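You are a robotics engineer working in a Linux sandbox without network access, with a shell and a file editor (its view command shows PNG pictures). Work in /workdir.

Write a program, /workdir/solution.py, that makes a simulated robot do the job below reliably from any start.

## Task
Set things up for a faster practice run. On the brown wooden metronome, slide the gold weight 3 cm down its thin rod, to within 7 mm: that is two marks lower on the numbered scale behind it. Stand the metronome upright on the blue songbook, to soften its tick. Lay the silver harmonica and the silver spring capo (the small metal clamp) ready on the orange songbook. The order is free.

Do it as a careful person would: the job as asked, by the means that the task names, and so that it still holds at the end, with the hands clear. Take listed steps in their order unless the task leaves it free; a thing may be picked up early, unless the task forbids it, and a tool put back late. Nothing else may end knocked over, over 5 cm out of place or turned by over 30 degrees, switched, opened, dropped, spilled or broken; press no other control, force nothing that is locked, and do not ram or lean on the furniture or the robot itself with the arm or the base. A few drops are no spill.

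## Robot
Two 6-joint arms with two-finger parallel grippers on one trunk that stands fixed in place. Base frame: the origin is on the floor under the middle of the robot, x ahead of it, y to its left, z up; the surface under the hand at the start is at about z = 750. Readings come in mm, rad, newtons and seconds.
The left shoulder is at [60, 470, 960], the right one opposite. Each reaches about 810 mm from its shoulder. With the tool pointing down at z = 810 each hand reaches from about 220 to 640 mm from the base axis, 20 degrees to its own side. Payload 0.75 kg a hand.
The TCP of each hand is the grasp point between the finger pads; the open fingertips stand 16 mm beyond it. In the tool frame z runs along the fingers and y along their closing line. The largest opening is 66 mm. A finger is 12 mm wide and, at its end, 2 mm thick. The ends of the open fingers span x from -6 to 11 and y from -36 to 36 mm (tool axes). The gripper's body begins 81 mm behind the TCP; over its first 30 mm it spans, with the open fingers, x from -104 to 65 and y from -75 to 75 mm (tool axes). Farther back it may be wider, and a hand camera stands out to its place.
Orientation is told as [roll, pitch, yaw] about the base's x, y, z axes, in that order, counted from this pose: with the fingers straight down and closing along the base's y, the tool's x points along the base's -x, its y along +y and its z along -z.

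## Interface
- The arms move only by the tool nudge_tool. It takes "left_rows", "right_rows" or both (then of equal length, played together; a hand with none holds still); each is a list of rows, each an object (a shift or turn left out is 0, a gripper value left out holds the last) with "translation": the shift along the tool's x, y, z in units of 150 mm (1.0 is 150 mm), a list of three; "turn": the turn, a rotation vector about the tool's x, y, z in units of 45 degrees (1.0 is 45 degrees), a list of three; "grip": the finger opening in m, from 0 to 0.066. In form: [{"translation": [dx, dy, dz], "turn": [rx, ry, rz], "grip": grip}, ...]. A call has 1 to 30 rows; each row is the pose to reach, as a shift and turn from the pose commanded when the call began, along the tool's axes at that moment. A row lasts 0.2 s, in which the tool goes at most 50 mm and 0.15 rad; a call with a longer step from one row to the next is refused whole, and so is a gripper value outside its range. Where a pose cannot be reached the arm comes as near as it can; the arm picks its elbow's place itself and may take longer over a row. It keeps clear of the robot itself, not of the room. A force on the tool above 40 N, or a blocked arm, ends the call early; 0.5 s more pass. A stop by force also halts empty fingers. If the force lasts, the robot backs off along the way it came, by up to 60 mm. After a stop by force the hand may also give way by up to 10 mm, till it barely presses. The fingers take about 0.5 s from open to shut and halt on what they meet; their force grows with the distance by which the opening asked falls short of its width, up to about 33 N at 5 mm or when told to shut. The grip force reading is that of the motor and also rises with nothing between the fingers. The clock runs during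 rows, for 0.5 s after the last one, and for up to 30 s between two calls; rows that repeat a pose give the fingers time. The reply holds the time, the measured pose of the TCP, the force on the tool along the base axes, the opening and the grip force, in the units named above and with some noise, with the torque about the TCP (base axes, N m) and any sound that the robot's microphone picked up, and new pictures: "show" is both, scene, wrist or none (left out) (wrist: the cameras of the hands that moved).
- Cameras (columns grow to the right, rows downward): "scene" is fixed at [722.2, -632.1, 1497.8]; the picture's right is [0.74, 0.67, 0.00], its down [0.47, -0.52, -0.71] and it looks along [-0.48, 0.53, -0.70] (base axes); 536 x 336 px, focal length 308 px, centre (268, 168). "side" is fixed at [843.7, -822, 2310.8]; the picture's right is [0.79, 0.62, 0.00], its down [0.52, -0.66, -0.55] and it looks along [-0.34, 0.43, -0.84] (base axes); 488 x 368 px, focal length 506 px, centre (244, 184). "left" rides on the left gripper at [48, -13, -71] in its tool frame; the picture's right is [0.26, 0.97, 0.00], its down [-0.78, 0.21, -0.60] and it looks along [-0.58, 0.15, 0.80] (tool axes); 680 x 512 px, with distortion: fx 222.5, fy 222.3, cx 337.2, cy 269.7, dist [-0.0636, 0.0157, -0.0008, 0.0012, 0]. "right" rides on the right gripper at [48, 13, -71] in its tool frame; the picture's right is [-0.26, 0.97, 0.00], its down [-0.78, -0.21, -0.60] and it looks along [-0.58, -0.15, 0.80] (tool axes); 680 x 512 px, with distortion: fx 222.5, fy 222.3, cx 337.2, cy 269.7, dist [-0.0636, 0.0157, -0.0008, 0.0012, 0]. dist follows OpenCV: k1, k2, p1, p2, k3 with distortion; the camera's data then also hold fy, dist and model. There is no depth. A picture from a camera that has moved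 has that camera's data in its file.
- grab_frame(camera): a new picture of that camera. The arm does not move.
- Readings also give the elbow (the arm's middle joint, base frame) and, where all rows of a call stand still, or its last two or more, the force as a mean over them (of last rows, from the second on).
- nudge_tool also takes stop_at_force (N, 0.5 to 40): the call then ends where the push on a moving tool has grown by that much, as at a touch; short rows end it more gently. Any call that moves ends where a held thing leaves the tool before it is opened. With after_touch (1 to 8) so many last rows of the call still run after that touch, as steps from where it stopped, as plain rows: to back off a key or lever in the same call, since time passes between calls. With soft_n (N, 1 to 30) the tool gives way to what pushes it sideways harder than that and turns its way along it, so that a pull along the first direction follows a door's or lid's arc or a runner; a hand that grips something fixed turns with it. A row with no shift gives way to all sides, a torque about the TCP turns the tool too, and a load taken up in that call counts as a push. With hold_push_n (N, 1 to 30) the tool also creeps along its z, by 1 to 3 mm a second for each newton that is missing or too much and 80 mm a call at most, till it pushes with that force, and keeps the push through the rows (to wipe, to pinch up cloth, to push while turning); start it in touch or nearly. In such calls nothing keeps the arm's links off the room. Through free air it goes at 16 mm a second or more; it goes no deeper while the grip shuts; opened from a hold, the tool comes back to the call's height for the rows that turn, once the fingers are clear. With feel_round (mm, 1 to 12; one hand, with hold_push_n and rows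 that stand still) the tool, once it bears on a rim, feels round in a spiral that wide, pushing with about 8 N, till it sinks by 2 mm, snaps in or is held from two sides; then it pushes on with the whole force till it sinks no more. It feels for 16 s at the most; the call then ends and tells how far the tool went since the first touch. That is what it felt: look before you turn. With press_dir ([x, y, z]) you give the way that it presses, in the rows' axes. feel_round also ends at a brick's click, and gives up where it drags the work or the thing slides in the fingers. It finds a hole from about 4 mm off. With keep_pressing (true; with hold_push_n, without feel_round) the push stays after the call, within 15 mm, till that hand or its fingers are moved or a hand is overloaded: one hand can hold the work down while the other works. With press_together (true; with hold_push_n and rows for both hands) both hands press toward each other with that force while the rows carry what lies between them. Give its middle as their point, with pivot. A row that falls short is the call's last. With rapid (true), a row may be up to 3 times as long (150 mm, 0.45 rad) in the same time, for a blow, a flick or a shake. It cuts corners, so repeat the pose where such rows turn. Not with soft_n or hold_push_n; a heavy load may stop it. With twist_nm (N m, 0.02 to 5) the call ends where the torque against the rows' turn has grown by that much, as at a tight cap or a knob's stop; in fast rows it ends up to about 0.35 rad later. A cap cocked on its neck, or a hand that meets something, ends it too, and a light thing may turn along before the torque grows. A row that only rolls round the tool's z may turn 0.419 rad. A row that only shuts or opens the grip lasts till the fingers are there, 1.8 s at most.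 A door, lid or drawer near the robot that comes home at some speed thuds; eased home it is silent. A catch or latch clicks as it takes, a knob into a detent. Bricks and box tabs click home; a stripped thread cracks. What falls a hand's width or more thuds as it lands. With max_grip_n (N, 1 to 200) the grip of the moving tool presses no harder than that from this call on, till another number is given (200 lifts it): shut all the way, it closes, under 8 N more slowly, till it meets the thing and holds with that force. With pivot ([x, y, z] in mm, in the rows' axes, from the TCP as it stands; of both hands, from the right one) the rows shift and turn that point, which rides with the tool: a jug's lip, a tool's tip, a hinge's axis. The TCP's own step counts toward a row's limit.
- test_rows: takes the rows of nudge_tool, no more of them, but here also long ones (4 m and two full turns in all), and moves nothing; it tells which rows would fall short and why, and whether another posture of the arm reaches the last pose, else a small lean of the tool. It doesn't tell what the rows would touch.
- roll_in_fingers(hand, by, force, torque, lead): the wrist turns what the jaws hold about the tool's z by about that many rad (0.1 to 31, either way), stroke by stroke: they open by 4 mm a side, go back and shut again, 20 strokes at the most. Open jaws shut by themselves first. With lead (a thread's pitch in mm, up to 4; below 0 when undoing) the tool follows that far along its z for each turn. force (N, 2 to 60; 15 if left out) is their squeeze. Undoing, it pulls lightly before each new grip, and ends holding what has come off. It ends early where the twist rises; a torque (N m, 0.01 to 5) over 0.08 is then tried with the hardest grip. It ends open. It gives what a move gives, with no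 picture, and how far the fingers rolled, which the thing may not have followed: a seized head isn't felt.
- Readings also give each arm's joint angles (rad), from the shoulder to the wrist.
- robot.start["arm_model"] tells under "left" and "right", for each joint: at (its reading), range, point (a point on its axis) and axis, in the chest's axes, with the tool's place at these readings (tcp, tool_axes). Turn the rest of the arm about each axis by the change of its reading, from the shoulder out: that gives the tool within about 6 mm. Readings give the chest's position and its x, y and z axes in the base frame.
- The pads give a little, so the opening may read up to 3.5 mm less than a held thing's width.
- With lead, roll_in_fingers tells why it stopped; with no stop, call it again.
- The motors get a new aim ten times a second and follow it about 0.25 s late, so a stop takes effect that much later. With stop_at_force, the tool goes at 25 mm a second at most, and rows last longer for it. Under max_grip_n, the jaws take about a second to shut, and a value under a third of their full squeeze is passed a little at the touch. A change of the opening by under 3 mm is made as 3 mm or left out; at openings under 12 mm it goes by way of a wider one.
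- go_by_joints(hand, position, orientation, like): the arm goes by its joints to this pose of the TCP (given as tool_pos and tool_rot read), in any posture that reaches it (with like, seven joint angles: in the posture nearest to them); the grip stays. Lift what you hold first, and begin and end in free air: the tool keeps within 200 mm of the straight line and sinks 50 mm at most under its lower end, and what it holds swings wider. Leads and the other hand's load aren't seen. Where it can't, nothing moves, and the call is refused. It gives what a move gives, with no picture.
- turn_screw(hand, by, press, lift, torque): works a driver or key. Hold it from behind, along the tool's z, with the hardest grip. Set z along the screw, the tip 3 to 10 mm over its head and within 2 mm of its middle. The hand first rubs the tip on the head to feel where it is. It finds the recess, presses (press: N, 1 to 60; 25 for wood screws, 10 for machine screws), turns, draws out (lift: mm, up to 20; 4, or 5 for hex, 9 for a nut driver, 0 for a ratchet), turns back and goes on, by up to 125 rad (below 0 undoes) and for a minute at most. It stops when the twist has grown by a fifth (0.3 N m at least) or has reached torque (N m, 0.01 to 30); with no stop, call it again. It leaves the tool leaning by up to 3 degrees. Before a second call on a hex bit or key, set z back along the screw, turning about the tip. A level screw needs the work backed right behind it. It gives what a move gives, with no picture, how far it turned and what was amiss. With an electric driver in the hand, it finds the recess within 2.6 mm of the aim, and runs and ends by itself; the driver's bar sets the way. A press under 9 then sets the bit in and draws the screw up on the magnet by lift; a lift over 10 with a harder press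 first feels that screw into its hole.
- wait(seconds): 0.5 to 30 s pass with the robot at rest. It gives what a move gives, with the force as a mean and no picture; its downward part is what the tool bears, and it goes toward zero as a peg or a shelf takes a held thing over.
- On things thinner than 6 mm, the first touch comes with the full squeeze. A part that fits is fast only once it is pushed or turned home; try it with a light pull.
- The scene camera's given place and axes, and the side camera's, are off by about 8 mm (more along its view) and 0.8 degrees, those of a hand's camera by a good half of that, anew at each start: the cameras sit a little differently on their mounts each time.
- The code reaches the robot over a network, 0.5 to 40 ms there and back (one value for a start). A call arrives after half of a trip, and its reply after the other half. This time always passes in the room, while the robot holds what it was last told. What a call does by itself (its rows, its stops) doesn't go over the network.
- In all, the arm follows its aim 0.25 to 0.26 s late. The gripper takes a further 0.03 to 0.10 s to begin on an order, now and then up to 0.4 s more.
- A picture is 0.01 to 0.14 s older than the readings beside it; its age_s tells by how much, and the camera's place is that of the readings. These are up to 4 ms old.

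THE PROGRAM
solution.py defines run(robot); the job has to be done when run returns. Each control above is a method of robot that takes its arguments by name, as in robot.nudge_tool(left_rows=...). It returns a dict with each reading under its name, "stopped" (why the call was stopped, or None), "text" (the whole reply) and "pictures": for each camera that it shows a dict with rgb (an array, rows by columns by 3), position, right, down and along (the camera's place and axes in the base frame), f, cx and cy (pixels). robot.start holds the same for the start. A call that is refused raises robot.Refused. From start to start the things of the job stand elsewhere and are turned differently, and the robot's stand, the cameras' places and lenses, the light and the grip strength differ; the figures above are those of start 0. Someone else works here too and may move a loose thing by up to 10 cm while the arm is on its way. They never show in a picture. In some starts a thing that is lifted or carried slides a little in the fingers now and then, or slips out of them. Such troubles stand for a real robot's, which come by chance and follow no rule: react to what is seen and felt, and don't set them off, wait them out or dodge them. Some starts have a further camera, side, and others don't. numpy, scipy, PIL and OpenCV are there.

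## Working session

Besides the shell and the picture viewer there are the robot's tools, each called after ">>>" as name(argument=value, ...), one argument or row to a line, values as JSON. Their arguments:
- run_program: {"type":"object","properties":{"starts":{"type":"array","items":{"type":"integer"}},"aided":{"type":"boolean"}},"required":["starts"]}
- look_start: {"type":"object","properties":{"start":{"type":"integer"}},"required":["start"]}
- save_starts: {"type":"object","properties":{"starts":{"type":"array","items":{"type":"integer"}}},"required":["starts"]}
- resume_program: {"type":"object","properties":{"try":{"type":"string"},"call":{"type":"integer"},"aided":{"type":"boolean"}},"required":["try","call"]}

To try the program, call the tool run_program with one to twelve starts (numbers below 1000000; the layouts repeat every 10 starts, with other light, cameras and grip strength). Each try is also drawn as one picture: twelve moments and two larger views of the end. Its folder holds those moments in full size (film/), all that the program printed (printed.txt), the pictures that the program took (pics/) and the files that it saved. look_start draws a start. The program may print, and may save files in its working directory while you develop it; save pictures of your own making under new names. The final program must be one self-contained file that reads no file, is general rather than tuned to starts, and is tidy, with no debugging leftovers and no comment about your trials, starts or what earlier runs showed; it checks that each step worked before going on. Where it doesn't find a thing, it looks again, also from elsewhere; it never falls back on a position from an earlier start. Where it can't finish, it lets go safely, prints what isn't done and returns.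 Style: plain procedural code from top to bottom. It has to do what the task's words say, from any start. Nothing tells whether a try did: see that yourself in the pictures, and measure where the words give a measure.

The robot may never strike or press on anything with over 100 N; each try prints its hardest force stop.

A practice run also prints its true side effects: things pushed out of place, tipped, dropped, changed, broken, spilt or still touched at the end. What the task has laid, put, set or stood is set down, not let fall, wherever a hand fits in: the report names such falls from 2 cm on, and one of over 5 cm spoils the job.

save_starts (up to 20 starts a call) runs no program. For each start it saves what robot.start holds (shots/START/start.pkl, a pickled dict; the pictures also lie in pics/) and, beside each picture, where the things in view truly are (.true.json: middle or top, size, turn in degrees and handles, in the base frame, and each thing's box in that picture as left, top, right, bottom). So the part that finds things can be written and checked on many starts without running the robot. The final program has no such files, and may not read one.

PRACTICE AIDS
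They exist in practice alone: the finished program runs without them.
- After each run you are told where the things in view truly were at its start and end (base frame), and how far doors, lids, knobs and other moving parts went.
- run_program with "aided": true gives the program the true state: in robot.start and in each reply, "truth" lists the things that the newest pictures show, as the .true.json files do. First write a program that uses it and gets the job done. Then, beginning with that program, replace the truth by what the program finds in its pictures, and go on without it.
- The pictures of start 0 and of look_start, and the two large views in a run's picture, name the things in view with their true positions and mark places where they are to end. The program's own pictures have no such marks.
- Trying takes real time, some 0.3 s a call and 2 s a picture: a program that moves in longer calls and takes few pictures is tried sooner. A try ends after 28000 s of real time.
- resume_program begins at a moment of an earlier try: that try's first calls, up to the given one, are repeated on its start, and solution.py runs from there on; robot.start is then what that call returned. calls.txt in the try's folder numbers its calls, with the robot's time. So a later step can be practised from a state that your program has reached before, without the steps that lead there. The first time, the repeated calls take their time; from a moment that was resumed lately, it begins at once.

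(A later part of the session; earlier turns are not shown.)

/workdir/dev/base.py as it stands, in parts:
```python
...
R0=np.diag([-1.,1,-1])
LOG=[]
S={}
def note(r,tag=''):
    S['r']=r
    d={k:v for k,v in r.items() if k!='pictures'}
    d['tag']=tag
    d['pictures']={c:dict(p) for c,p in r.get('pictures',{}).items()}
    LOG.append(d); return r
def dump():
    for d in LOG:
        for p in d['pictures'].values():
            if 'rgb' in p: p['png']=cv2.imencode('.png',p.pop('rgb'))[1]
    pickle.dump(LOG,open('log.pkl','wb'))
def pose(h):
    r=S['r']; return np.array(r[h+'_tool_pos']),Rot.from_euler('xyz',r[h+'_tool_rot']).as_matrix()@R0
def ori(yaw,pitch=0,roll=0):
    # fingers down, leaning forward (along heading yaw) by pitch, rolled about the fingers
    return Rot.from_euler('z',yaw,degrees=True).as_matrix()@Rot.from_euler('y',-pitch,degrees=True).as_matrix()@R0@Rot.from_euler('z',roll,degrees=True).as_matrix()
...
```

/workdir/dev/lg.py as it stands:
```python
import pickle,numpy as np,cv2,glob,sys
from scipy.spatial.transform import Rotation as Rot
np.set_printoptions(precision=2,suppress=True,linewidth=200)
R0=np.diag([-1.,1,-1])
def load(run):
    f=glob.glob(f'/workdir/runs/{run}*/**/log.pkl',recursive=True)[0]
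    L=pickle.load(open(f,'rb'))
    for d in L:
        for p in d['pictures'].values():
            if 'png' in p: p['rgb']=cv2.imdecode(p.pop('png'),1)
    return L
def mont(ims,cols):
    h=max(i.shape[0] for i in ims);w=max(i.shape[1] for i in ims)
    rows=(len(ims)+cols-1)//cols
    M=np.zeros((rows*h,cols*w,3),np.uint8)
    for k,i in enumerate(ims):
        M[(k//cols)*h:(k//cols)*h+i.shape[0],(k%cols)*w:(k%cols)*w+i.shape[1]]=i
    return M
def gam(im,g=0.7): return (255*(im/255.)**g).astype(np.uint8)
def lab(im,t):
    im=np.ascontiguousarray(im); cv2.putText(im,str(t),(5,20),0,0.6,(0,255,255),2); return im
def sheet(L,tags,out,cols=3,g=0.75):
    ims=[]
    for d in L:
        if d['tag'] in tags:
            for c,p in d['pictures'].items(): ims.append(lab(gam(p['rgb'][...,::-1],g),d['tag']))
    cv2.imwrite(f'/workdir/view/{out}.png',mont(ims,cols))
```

View /workdir/view/a.png

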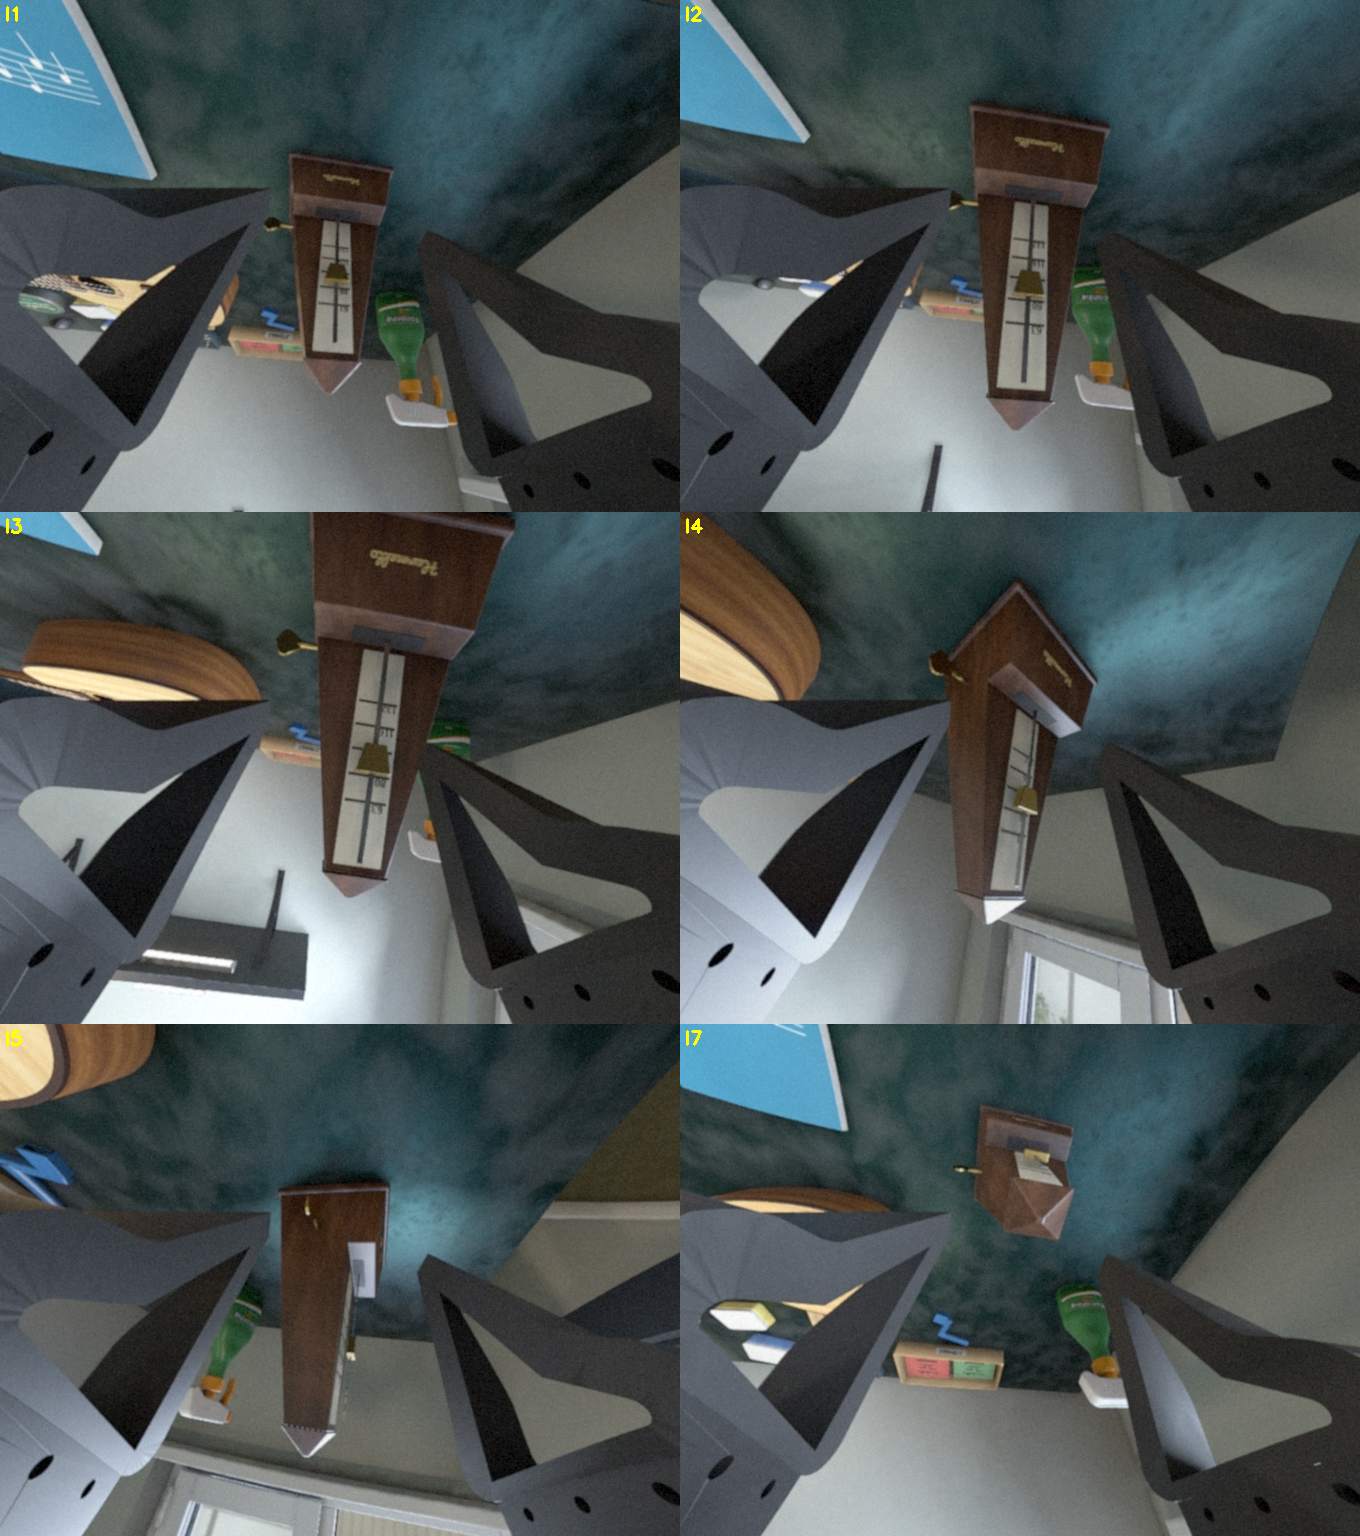

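View /workdir/view/b.png

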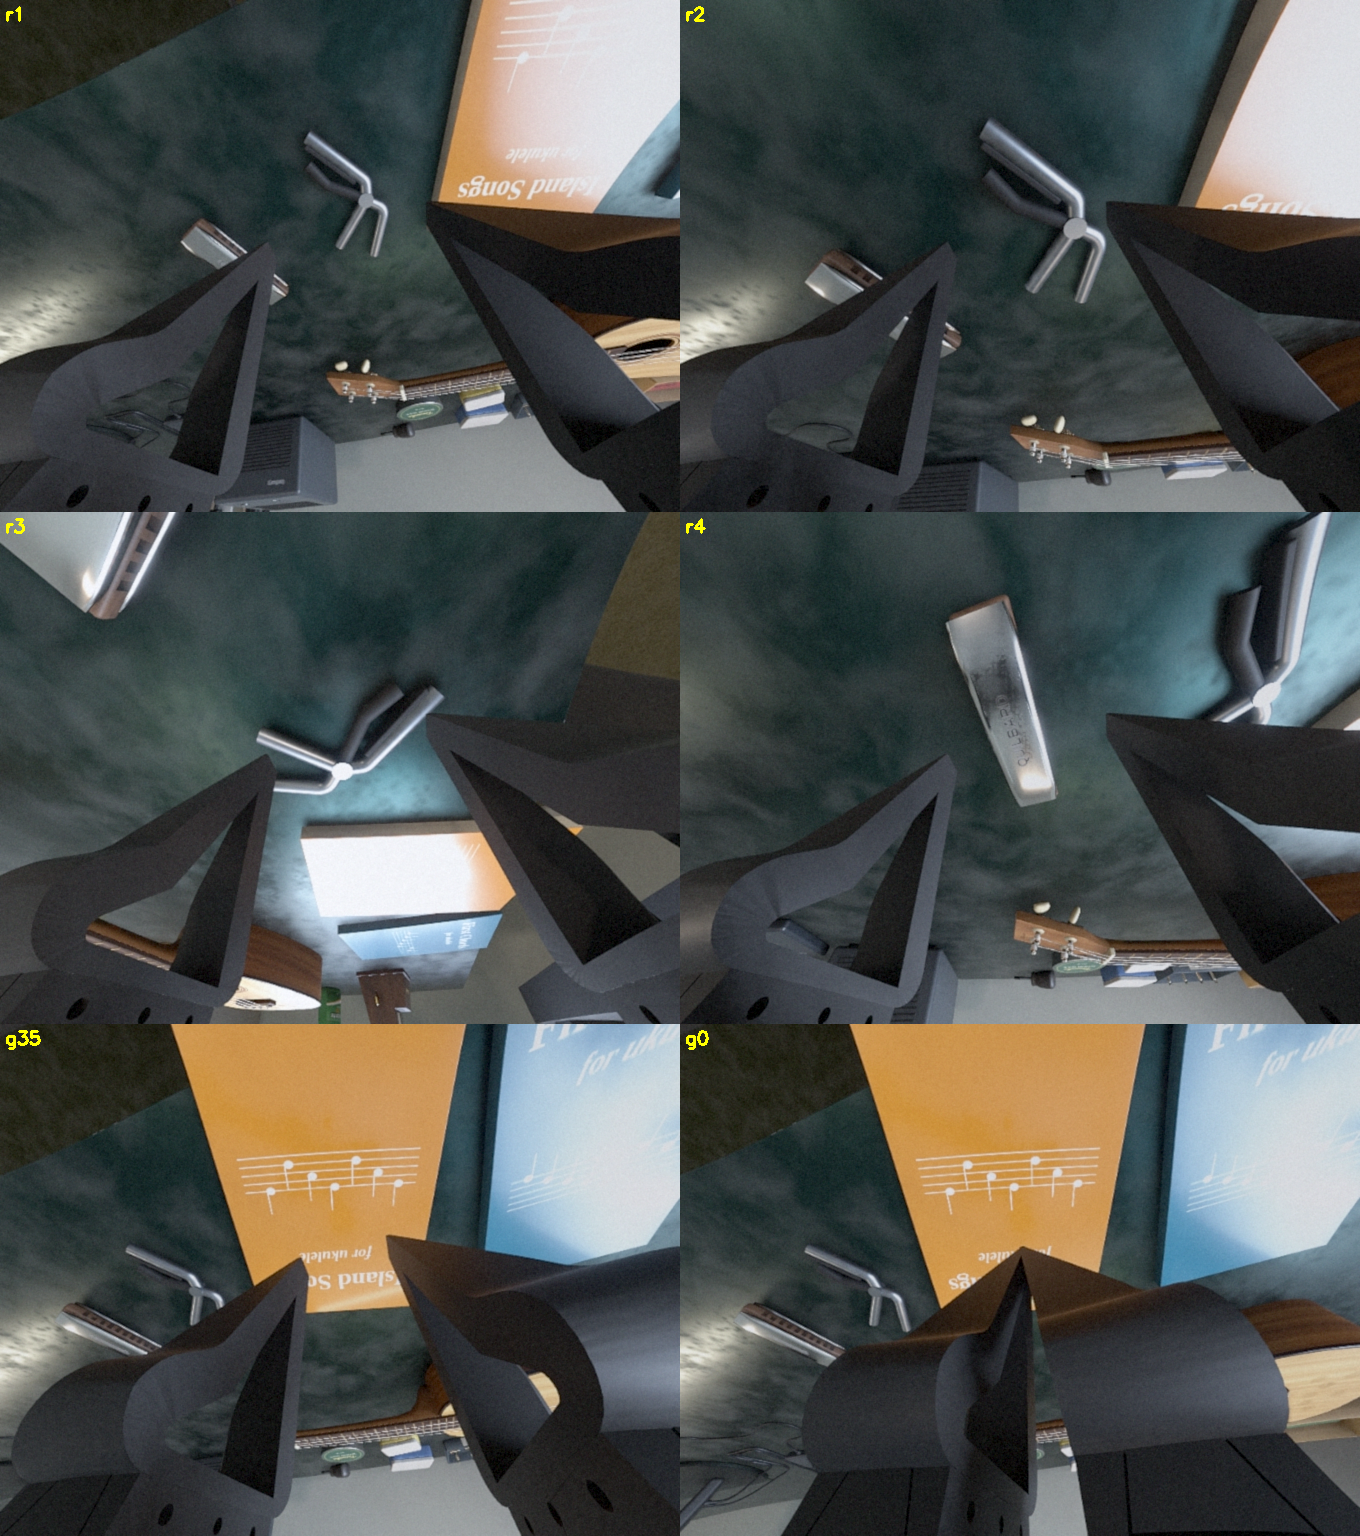

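```bash
cd /workdir/dev; python3 -c "
from lg import *
L=load('002')
print(L[1]['truth'])
print(L[1]['pictures']['left'].keys())
ims=[]
for d in L:
    if d['tag']=='l3': ims.append(cv2.resize(cv2.flip(gam(d['pictures']['left']['rgb'][0:400,260:530,::-1]),-1),None,fx=2.5,fy=2.5,interpolation=cv2.INTER_CUBIC))
    if d['tag']=='l4': ims.append(cv2.resize(cv2.flip(gam(d['pictures']['left']['rgb'][50:420,240:430,::-1]),-1),None,fx=2.7,fy=2.7,interpolation=cv2.INTER_CUBIC))
    if d['tag']=='l5': ims.append(cv2.resize(cv2.flip(gam(d['pictures']['left']['rgb'][150:440,270:400,::-1]),-1),None,fx=3.4,fy=3.4,interpolation=cv2.INTER_CUBIC))
cv2.imwrite('../view/a.png',np.hstack([i[:985] for i in ims]))
"; ls ../runs/002_start5/pics | tail -5; cat ../runs/002_start5/pics/001_left.json
```

```text
[{'name': 'harmonica', 'centre': [448.0, -348.0, 760.0], 'size': [102.0, 28.0, 21.0], 'yaw': -160.0, 'tilt': 0, 'foot_top_z': [750.0, 771.0]}, {'name': 'songbook', 'centre': [390.0, -76.0, 756.0], 'size': [150.0, 210.0, 12.0], 'yaw': -105.0, 'tilt': 0, 'foot_top_z': [750.0, 762.0]}, {'name': 'metronome weight', 'centre': [477.0, 408.0, 893.0], 'moves': 'slides', 'axis': [0.0, 0.0, 1.0], 'now': -0.0, 'shut_open': [-45.0, 15.0]}, {'name': 'metronome', 'centre': [506.0, 409.0, 861.0], 'size': [116.0, 112.0, 222.0], 'yaw': -88.0, 'tilt': 0, 'foot_top_z': [750.0, 972.0]}, {'name': 'songbook', 'centre': [406.0, 114.0, 756.0], 'size': [150.0, 210.0, 12.0], 'yaw': 90.0, 'tilt': 0, 'foot_top_z': [750.0, 762.0]}, {'name': 'ukulele capo', 'centre': [417.0, -249.0, 755.0], 'size': [76.0, 67.0, 14.0], 'yaw': 37.0, 'tilt': 0, 'foot_top_z': [748.0, 762.0]}, {'name': 'metronome pendulum', 'centre': [477.0, 408.0, 779.0], 'handles': [[477.0, 408.0, 940.0]], 'moves': 'turns', 'axis': [1.0, 0.04, 0.0], 'pivot':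 [477.0, 408.0, 795.0], 'now': -0.0, 'shut_open': [-32.0, 32.0]}, {'name': 'metronome winding key', 'centre': [517.0, 339.0, 800.0], 'handles': [[517.0, 337.0, 800.0]], 'moves': 'turns', 'axis': [-0.04, 1.0, 0.0], 'pivot': [516.0, 365.0, 800.0], 'now': 0.0, 'shut_open': [0.0, 2880.0]}, {'name': 'capo lever', 'centre': [435.0, -228.0, 755.0], 'moves': 'turns', 'axis': [0.0, 0.0, -1.0], 'pivot': [426.0, -223.0, 755.0], 'now': 0.0, 'shut_open': [0.0, -24.0]}, {'name': 'instrument cleaner spray trigger', 'centre': [694.0, 610.0, 930.0], 'handles': [[692.0, 617.0, 925.0]], 'moves': 'turns', 'axis': [-0.98, -0.21, 0.0], 'pivot': [694.0, 606.0, 953.0], 'now': -0.0, 'shut_open': [0.0, 20.0]}, {'name': 'instrument cleaner spray', 'centre': [700.0, 580.0, 862.0], 'size': [99.0, 52.0, 225.0], 'yaw': -78.0, 'tilt': 0, 'foot_top_z': [750.0, 975.0]}]
dict_keys(['position', 'right', 'down', 'along', 'f', 'cx', 'cy', 'fy', 'dist', 'model', 'age_s', 'rgb'])
028_right.png
030_right.json
030_right.png
031_right.json
031_right.png
{"position": [335.0, 384.9, 1100.1], "right": [-0.2584, 0.966, 0.0054], "down": [0.7811, 0.2057, 0.5896], "along": [0.5685, 0.1565, -0.8077], "f": 222.5, "cx": 337.2, "cy": 269.7, "fy": 222.3, "dist": [-0.0636, 0.0157, -0.0008, 0.0012, 0], "model": "radial", "age_s": 0.041}
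```

View /workdir/view/a.png

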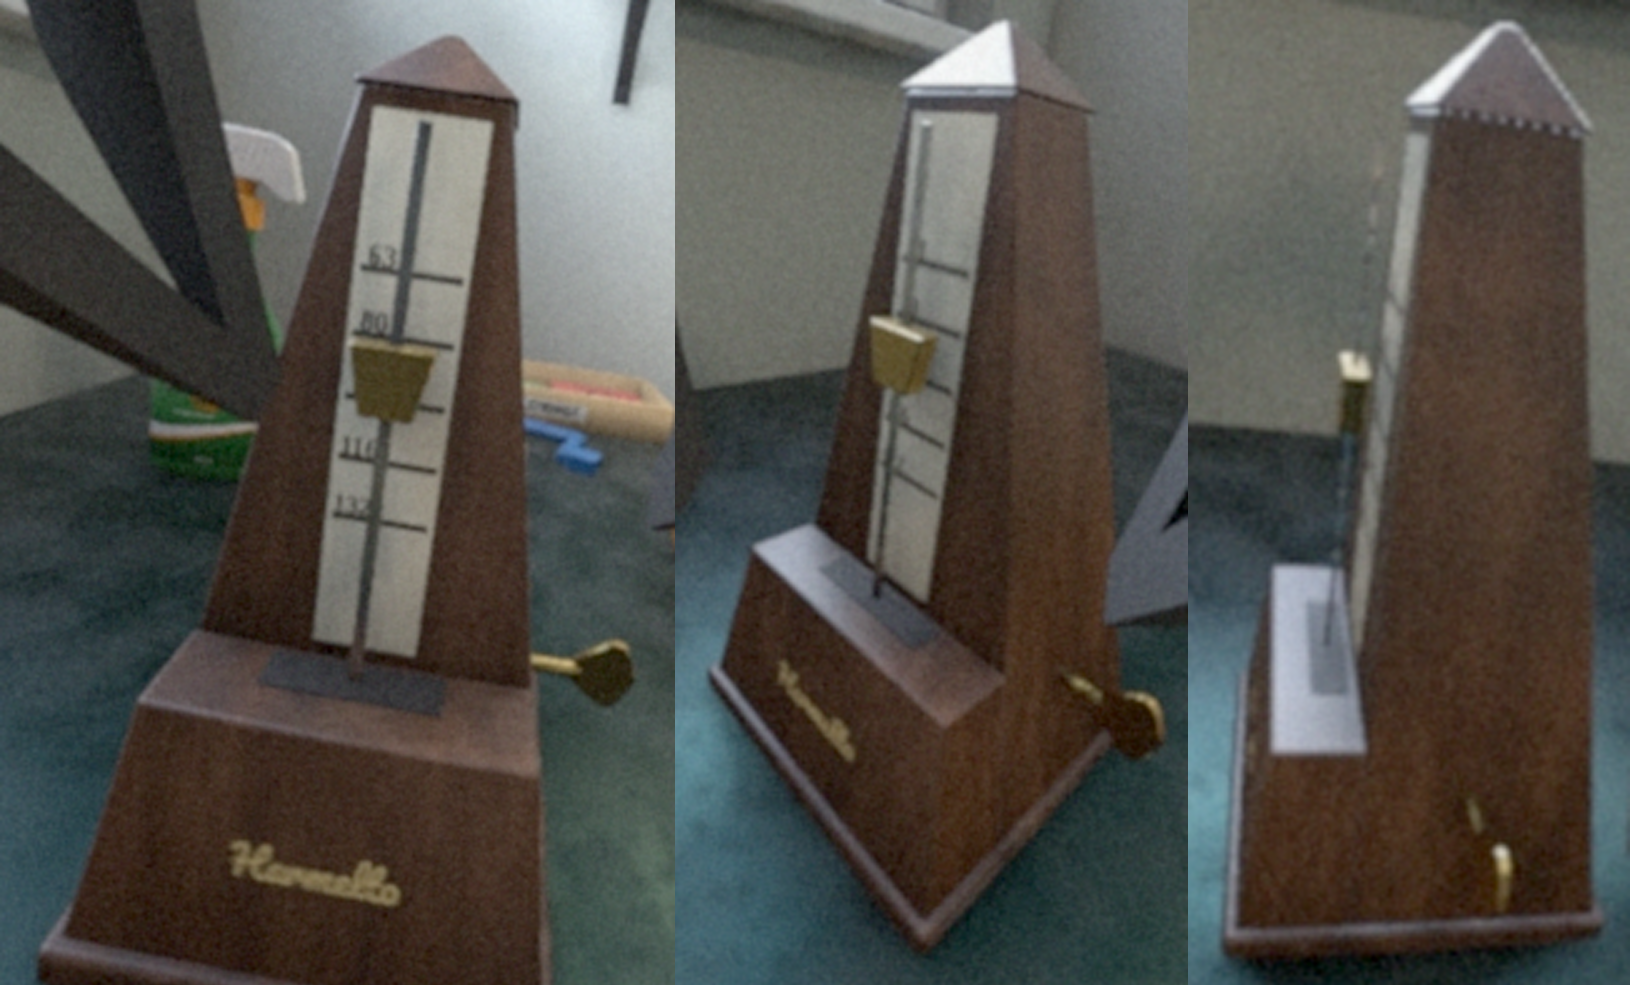

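```bash
cd /workdir/dev; cat > fitm.py <<'E'
from lg import *
from scipy.optimize import least_squares
L=load('002'); D={d['tag']:d for d in L}
def un(tag,X,Y):
    x0,c1,r1,s={'l3':(0,529,399,2.5),'l4':(675,429,419,2.7),'l5':(1188,399,439,3.4)}[tag]
    return [c1-((X-x0+.5)/s-.5), r1-((Y+.5)/s-.5)]
par=dict(h0=7,w0=55,d0=53,h1=60,w1=46,f1=44,f2=22,h2=200,w2=22,f3=14,b3=24,ya=5,sw=14,s0=66,s1=195,m0=110,mw=12,wt=10,wb=7,wz1=151,wz0=135,wy=4,rod=192)
def pts(P):
    g=type('o',(),P)
    fy=lambda z:-(g.f2+(g.f3-g.f2)*(z-g.h1)/(g.h2-g.h1))
    Q={'apex':(0,g.ya,222),'rodtop':(0,-29,g.rod),'rodbot':(0,-29,g.h1)}
    for s,n in((-1,'L'),(1,'R')):
        Q['plF'+n]=(58*s,-56,g.h0);Q['plB'+n]=(58*s,56,g.h0);Q['ftF'+n]=(58*s,-56,0);Q['ftB'+n]=(58*s,56,0)
        Q['ledge'+n]=(g.w1*s,-g.f1,g.h1);Q['in'+n]=(g.w1*s,-g.f2,g.h1)
        Q['topF'+n]=(g.w2*s,-g.f3,g.h2);Q['topB'+n]=(g.w2*s,g.b3,g.h2)
        Q['s0'+n]=(g.sw*s,fy(g.s0)-.5,g.s0);Q['s1'+n]=(g.sw*s,fy(g.s1)-.5,g.s1)
        for k in range(5): Q['m%d'%k+n]=(g.mw*s,fy(g.m0+15*k)-.5,g.m0+15*k)
        Q['wt'+n]=(g.wt*s,-29-g.wy,g.wz1);Q['wb'+n]=(g.wb*s,-29-g.wy,g.wz0);Q['wtB'+n]=(g.wt*s,-29+g.wy,g.wz1)
    return Q
obs={'l3':dict(apex=(452,36),topFL=(357,80),topFR=(519,101),s1L=(374,107),s1R=(494,122),s0L=(312,638),s0R=(416,657),inL=(198,630),inR=(531,688),ledgeL=(138,702),ledgeR=(539,777),plFL=(42,945),m4L=(362,267),m4R=(462,282),m3L=(354,333),m3R=(453,346),m2R=(444,410),m1L=(339,458),m1R=(436,469),m0L=(333,517),m0R=(426,528),wtL=(350,343),wtR=(435,352),wbL=(357,413),wbR=(413,423),rodtop=(425,122),rodbot=(355,677)),
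'l4':dict(apex=(1004,20),topFL=(903,90),topFR=(1017,90),topBR=(1096,109),s1L=(912,112),s1R=(997,113),s0R=(929,604),inL=(812,525),inR=(1005,678),ledgeL=(751,546),ledgeR=(946,726),plFL=(710,672),ftFR=(924,950),m4R=(968,273),m3R=(959,334),m2R=(951,391),m1R=(944,446),m0R=(937,496),wtL=(870,319),wtR=(920,342),wtBR=(937,335),wbL=(872,378),wbR=(912,394),rodtop=(925,122),rodbot=(877,597)),
'l5':dict(apex=(1506,23),topFL=(1406,103),topFR=(1440,110),topBR=(1592,130),ledgeL=(1275,566),ledgeR=(1272,753),inR=(1365,753),plFR=(1226,935),plBR=(1602,913),ftFR=(1228,953),ftBR=(1598,932),wtL=(1339,353),wtR=(1345,376),wtBR=(1369,376),wbR=(1343,431),rodbot=(1327,646))}
c=np.array([506,409,750.]);Rm=Rot.from_euler('z',-88,degrees=True).as_matrix()
def res(x,pr=False):
    P=dict(zip(par,x[:len(par)]));Q=pts(P);out=[]
    for i,(t,o) in enumerate(obs.items()):
        p=D[t]['pictures']['left'];e=x[len(par)+6*i:][:6]
        Rc=Rot.from_rotvec(e[:3]).as_matrix()@np.array([p['right'],p['down'],p['along']]).T
        X=(np.array([Q[k] for k in o])@Rm.T+c-p['position']-e[3:])@Rc
        K=np.array([[p['f'],0,p['cx']],[0,p['fy'],p['cy']],[0,0,1]])
        uv=cv2.projectPoints(X,np.zeros(3),np.zeros(3),K,p['dist'])[0][:,0]
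        r=uv-np.array([un(t,*v) for v in o.values()]);out+=list(r.ravel())
        if pr: print(t,np.degrees(e[:3]),e[3:],{k:tuple(np.round(v,1).tolist()) for k,v in zip(o,r) if np.abs(v).max()>1})
    if pr: print({k:round(float(v),1) for k,v in P.items()})
    return np.r_[out,0.01*(x[:len(par)]-list(par.values()))]
s=least_squares(res,np.r_[list(par.values()),np.zeros(18)],loss='soft_l1');res(s.x,True)
E
python3 fitm.py
```

```text
l3 [ 1.98  0.38 -5.61] [-1.64 -7.99  4.59] {'m1L': (-0.2, 1.5), 'm0L': (-0.1, 2.0), 'wtR': (-0.3, -1.5), 'rodbot': (-0.1, -1.9)}
l4 [ 2.06 -1.21 -5.  ] [ 3.03 -1.73  3.6 ] {'s0R': (1.2, 0.4), 'plFL': (-0.1, 2.4), 'wtR': (-0.4, 1.4), 'wbR': (1.8, -0.1)}
l5 [ 1.34 -2.01 -4.2 ] [-0.68  2.84  3.43] {'topFL': (-1.3, -0.5), 'ledgeL': (1.1, 1.0), 'plBR': (-1.4, -0.7), 'wbR': (1.2, -0.5)}
{'h0': 7.0, 'w0': 55.0, 'd0': 53.0, 'h1': 64.3, 'w1': 44.4, 'f1': 45.7, 'f2': 21.9, 'h2': 205.2, 'w2': 18.0, 'f3': 19.9, 'b3': 10.9, 'ya': -5.6, 'sw': 13.5, 's0': 68.6, 's1': 200.0, 'm0': 104.5, 'mw': 11.6, 'wt': 9.1, 'wb': 6.4, 'wz1': 149.4, 'wz0': 134.2, 'wy': 2.8, 'rod': 196.7}
```

```bash
cd /workdir; cat >> dev/base.py <<'E'
CMD={}
def euler(R): return [float(v) for v in Rot.from_matrix(R@R0).as_euler('xyz')]
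def jump(robot,h,p,R,tag=''):
    r=note(robot.go_by_joints(hand=h,position=[float(v) for v in p],orientation=euler(R),like=S['r'][h+'_joint angles']),tag)
    CMD[h]=(np.array(p,float),R); LOG[-1]['cmd']=dict(CMD); return r
def cmove(robot,h,p,R=None,grip=None,step=30,show=None,tag='',hold=1,**kw):
    p0,Ra=CMD[h]
    if R is None: R=Ra
    p=np.array(p,float)
    d=Ra.T@(p-p0); w=Rot.from_matrix(Ra.T@R).as_rotvec()
    n=int(max(1,np.ceil(np.linalg.norm(d)/step),np.ceil(np.linalg.norm(w)/0.14)))
    rows=[dict(translation=list(d*k/n/150),turn=list(w*k/n/(np.pi/4))) for k in range(1,n+1)]
    rows+=[dict(rows[-1]) for _ in range(min(hold,30-n))]
    if grip is not None:
        for r in rows: r['grip']=grip/1000
    a={h+'_rows':rows}
    if show: a['show']=show
    r=note(robot.nudge_tool(**a,**kw),tag)
    CMD[h]=(p,R); LOG[-1]['cmd']=dict(CMD); LOG[-1]['hand']=h
    p1,R1=pose(h)
    print(tag,h,'to',np.round(p,1),'err',np.round(p1-p,1),np.round(np.degrees(Rot.from_matrix(R1@R.T).as_rotvec()),1),'F',r[h+'_wrist_force'],'w',r[h+'_grip_width'],r[h+'_gripper_force'],r['stopped'])
    return r
def truth(name,r=None):
    return [t for t in (r or S['r'])['truth'] if t['name']==name]
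E
cat dev/base.py > solution.py; cat >> solution.py <<'E'
def run(robot):
    note(robot.start,'start')
    rng=np.random.default_rng(int(robot.start['left_tool_pos'][0]*10))
    try:
        B=sorted([np.array(t['centre']) for t in truth('songbook')],key=lambda c:c[1])
        mid=(B[0]+B[1])/2
        for h,s in (('left',1),('right',-1)):
            o='right' if s>0 else 'left'
            p,R=pose(h); jump(robot,h,[p[0],p[1],1090],ori(0),'j')
            print(S['r']['text'][:200])
            p,R=pose(o); jump(robot,o,[p[0],p[1],1090],ori(0),'j')
            cmove(robot,o,[330,-s*480,1090],ori(0),tag='park')
            for g in (66,40,15):
                cmove(robot,h,[mid[0]+20,s*30,1020],ori(0),grip=g,hold=3,show='wrist',tag='g%d'%g)
            for k in range(22):
                yaw=-s*rng.uniform(-10,100); pitch=rng.uniform(0,45)*(k%3>0); roll=rng.uniform(-100,100)*(pitch<15)
                R=ori(yaw,pitch,roll)
                z=rng.uniform(1020,1080) if s>0 else rng.uniform(930,1060)
                tgt=mid+[0,s*30,0]+rng.normal(0,20,3)*[1,1,0]
                d=R@np.array([-0.1,0,1.]); cam=tgt+d*(z+70-tgt[2])/d[2]
                p=cam-R@np.array([48,-13*s,-71.])
                p[0]=max(p[0],260)
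                if s>0: p[2]=max(p[2],1030); p[1]=min(p[1],330)
                else: p[1]=min(p[1],20)
                cmove(robot,h,p,R,show='wrist',tag='v%d'%k)
            cmove(robot,h,[330,s*200,1090],ori(0),tag='back')
    finally:
        dump()
E
```

```text
(no output)
```

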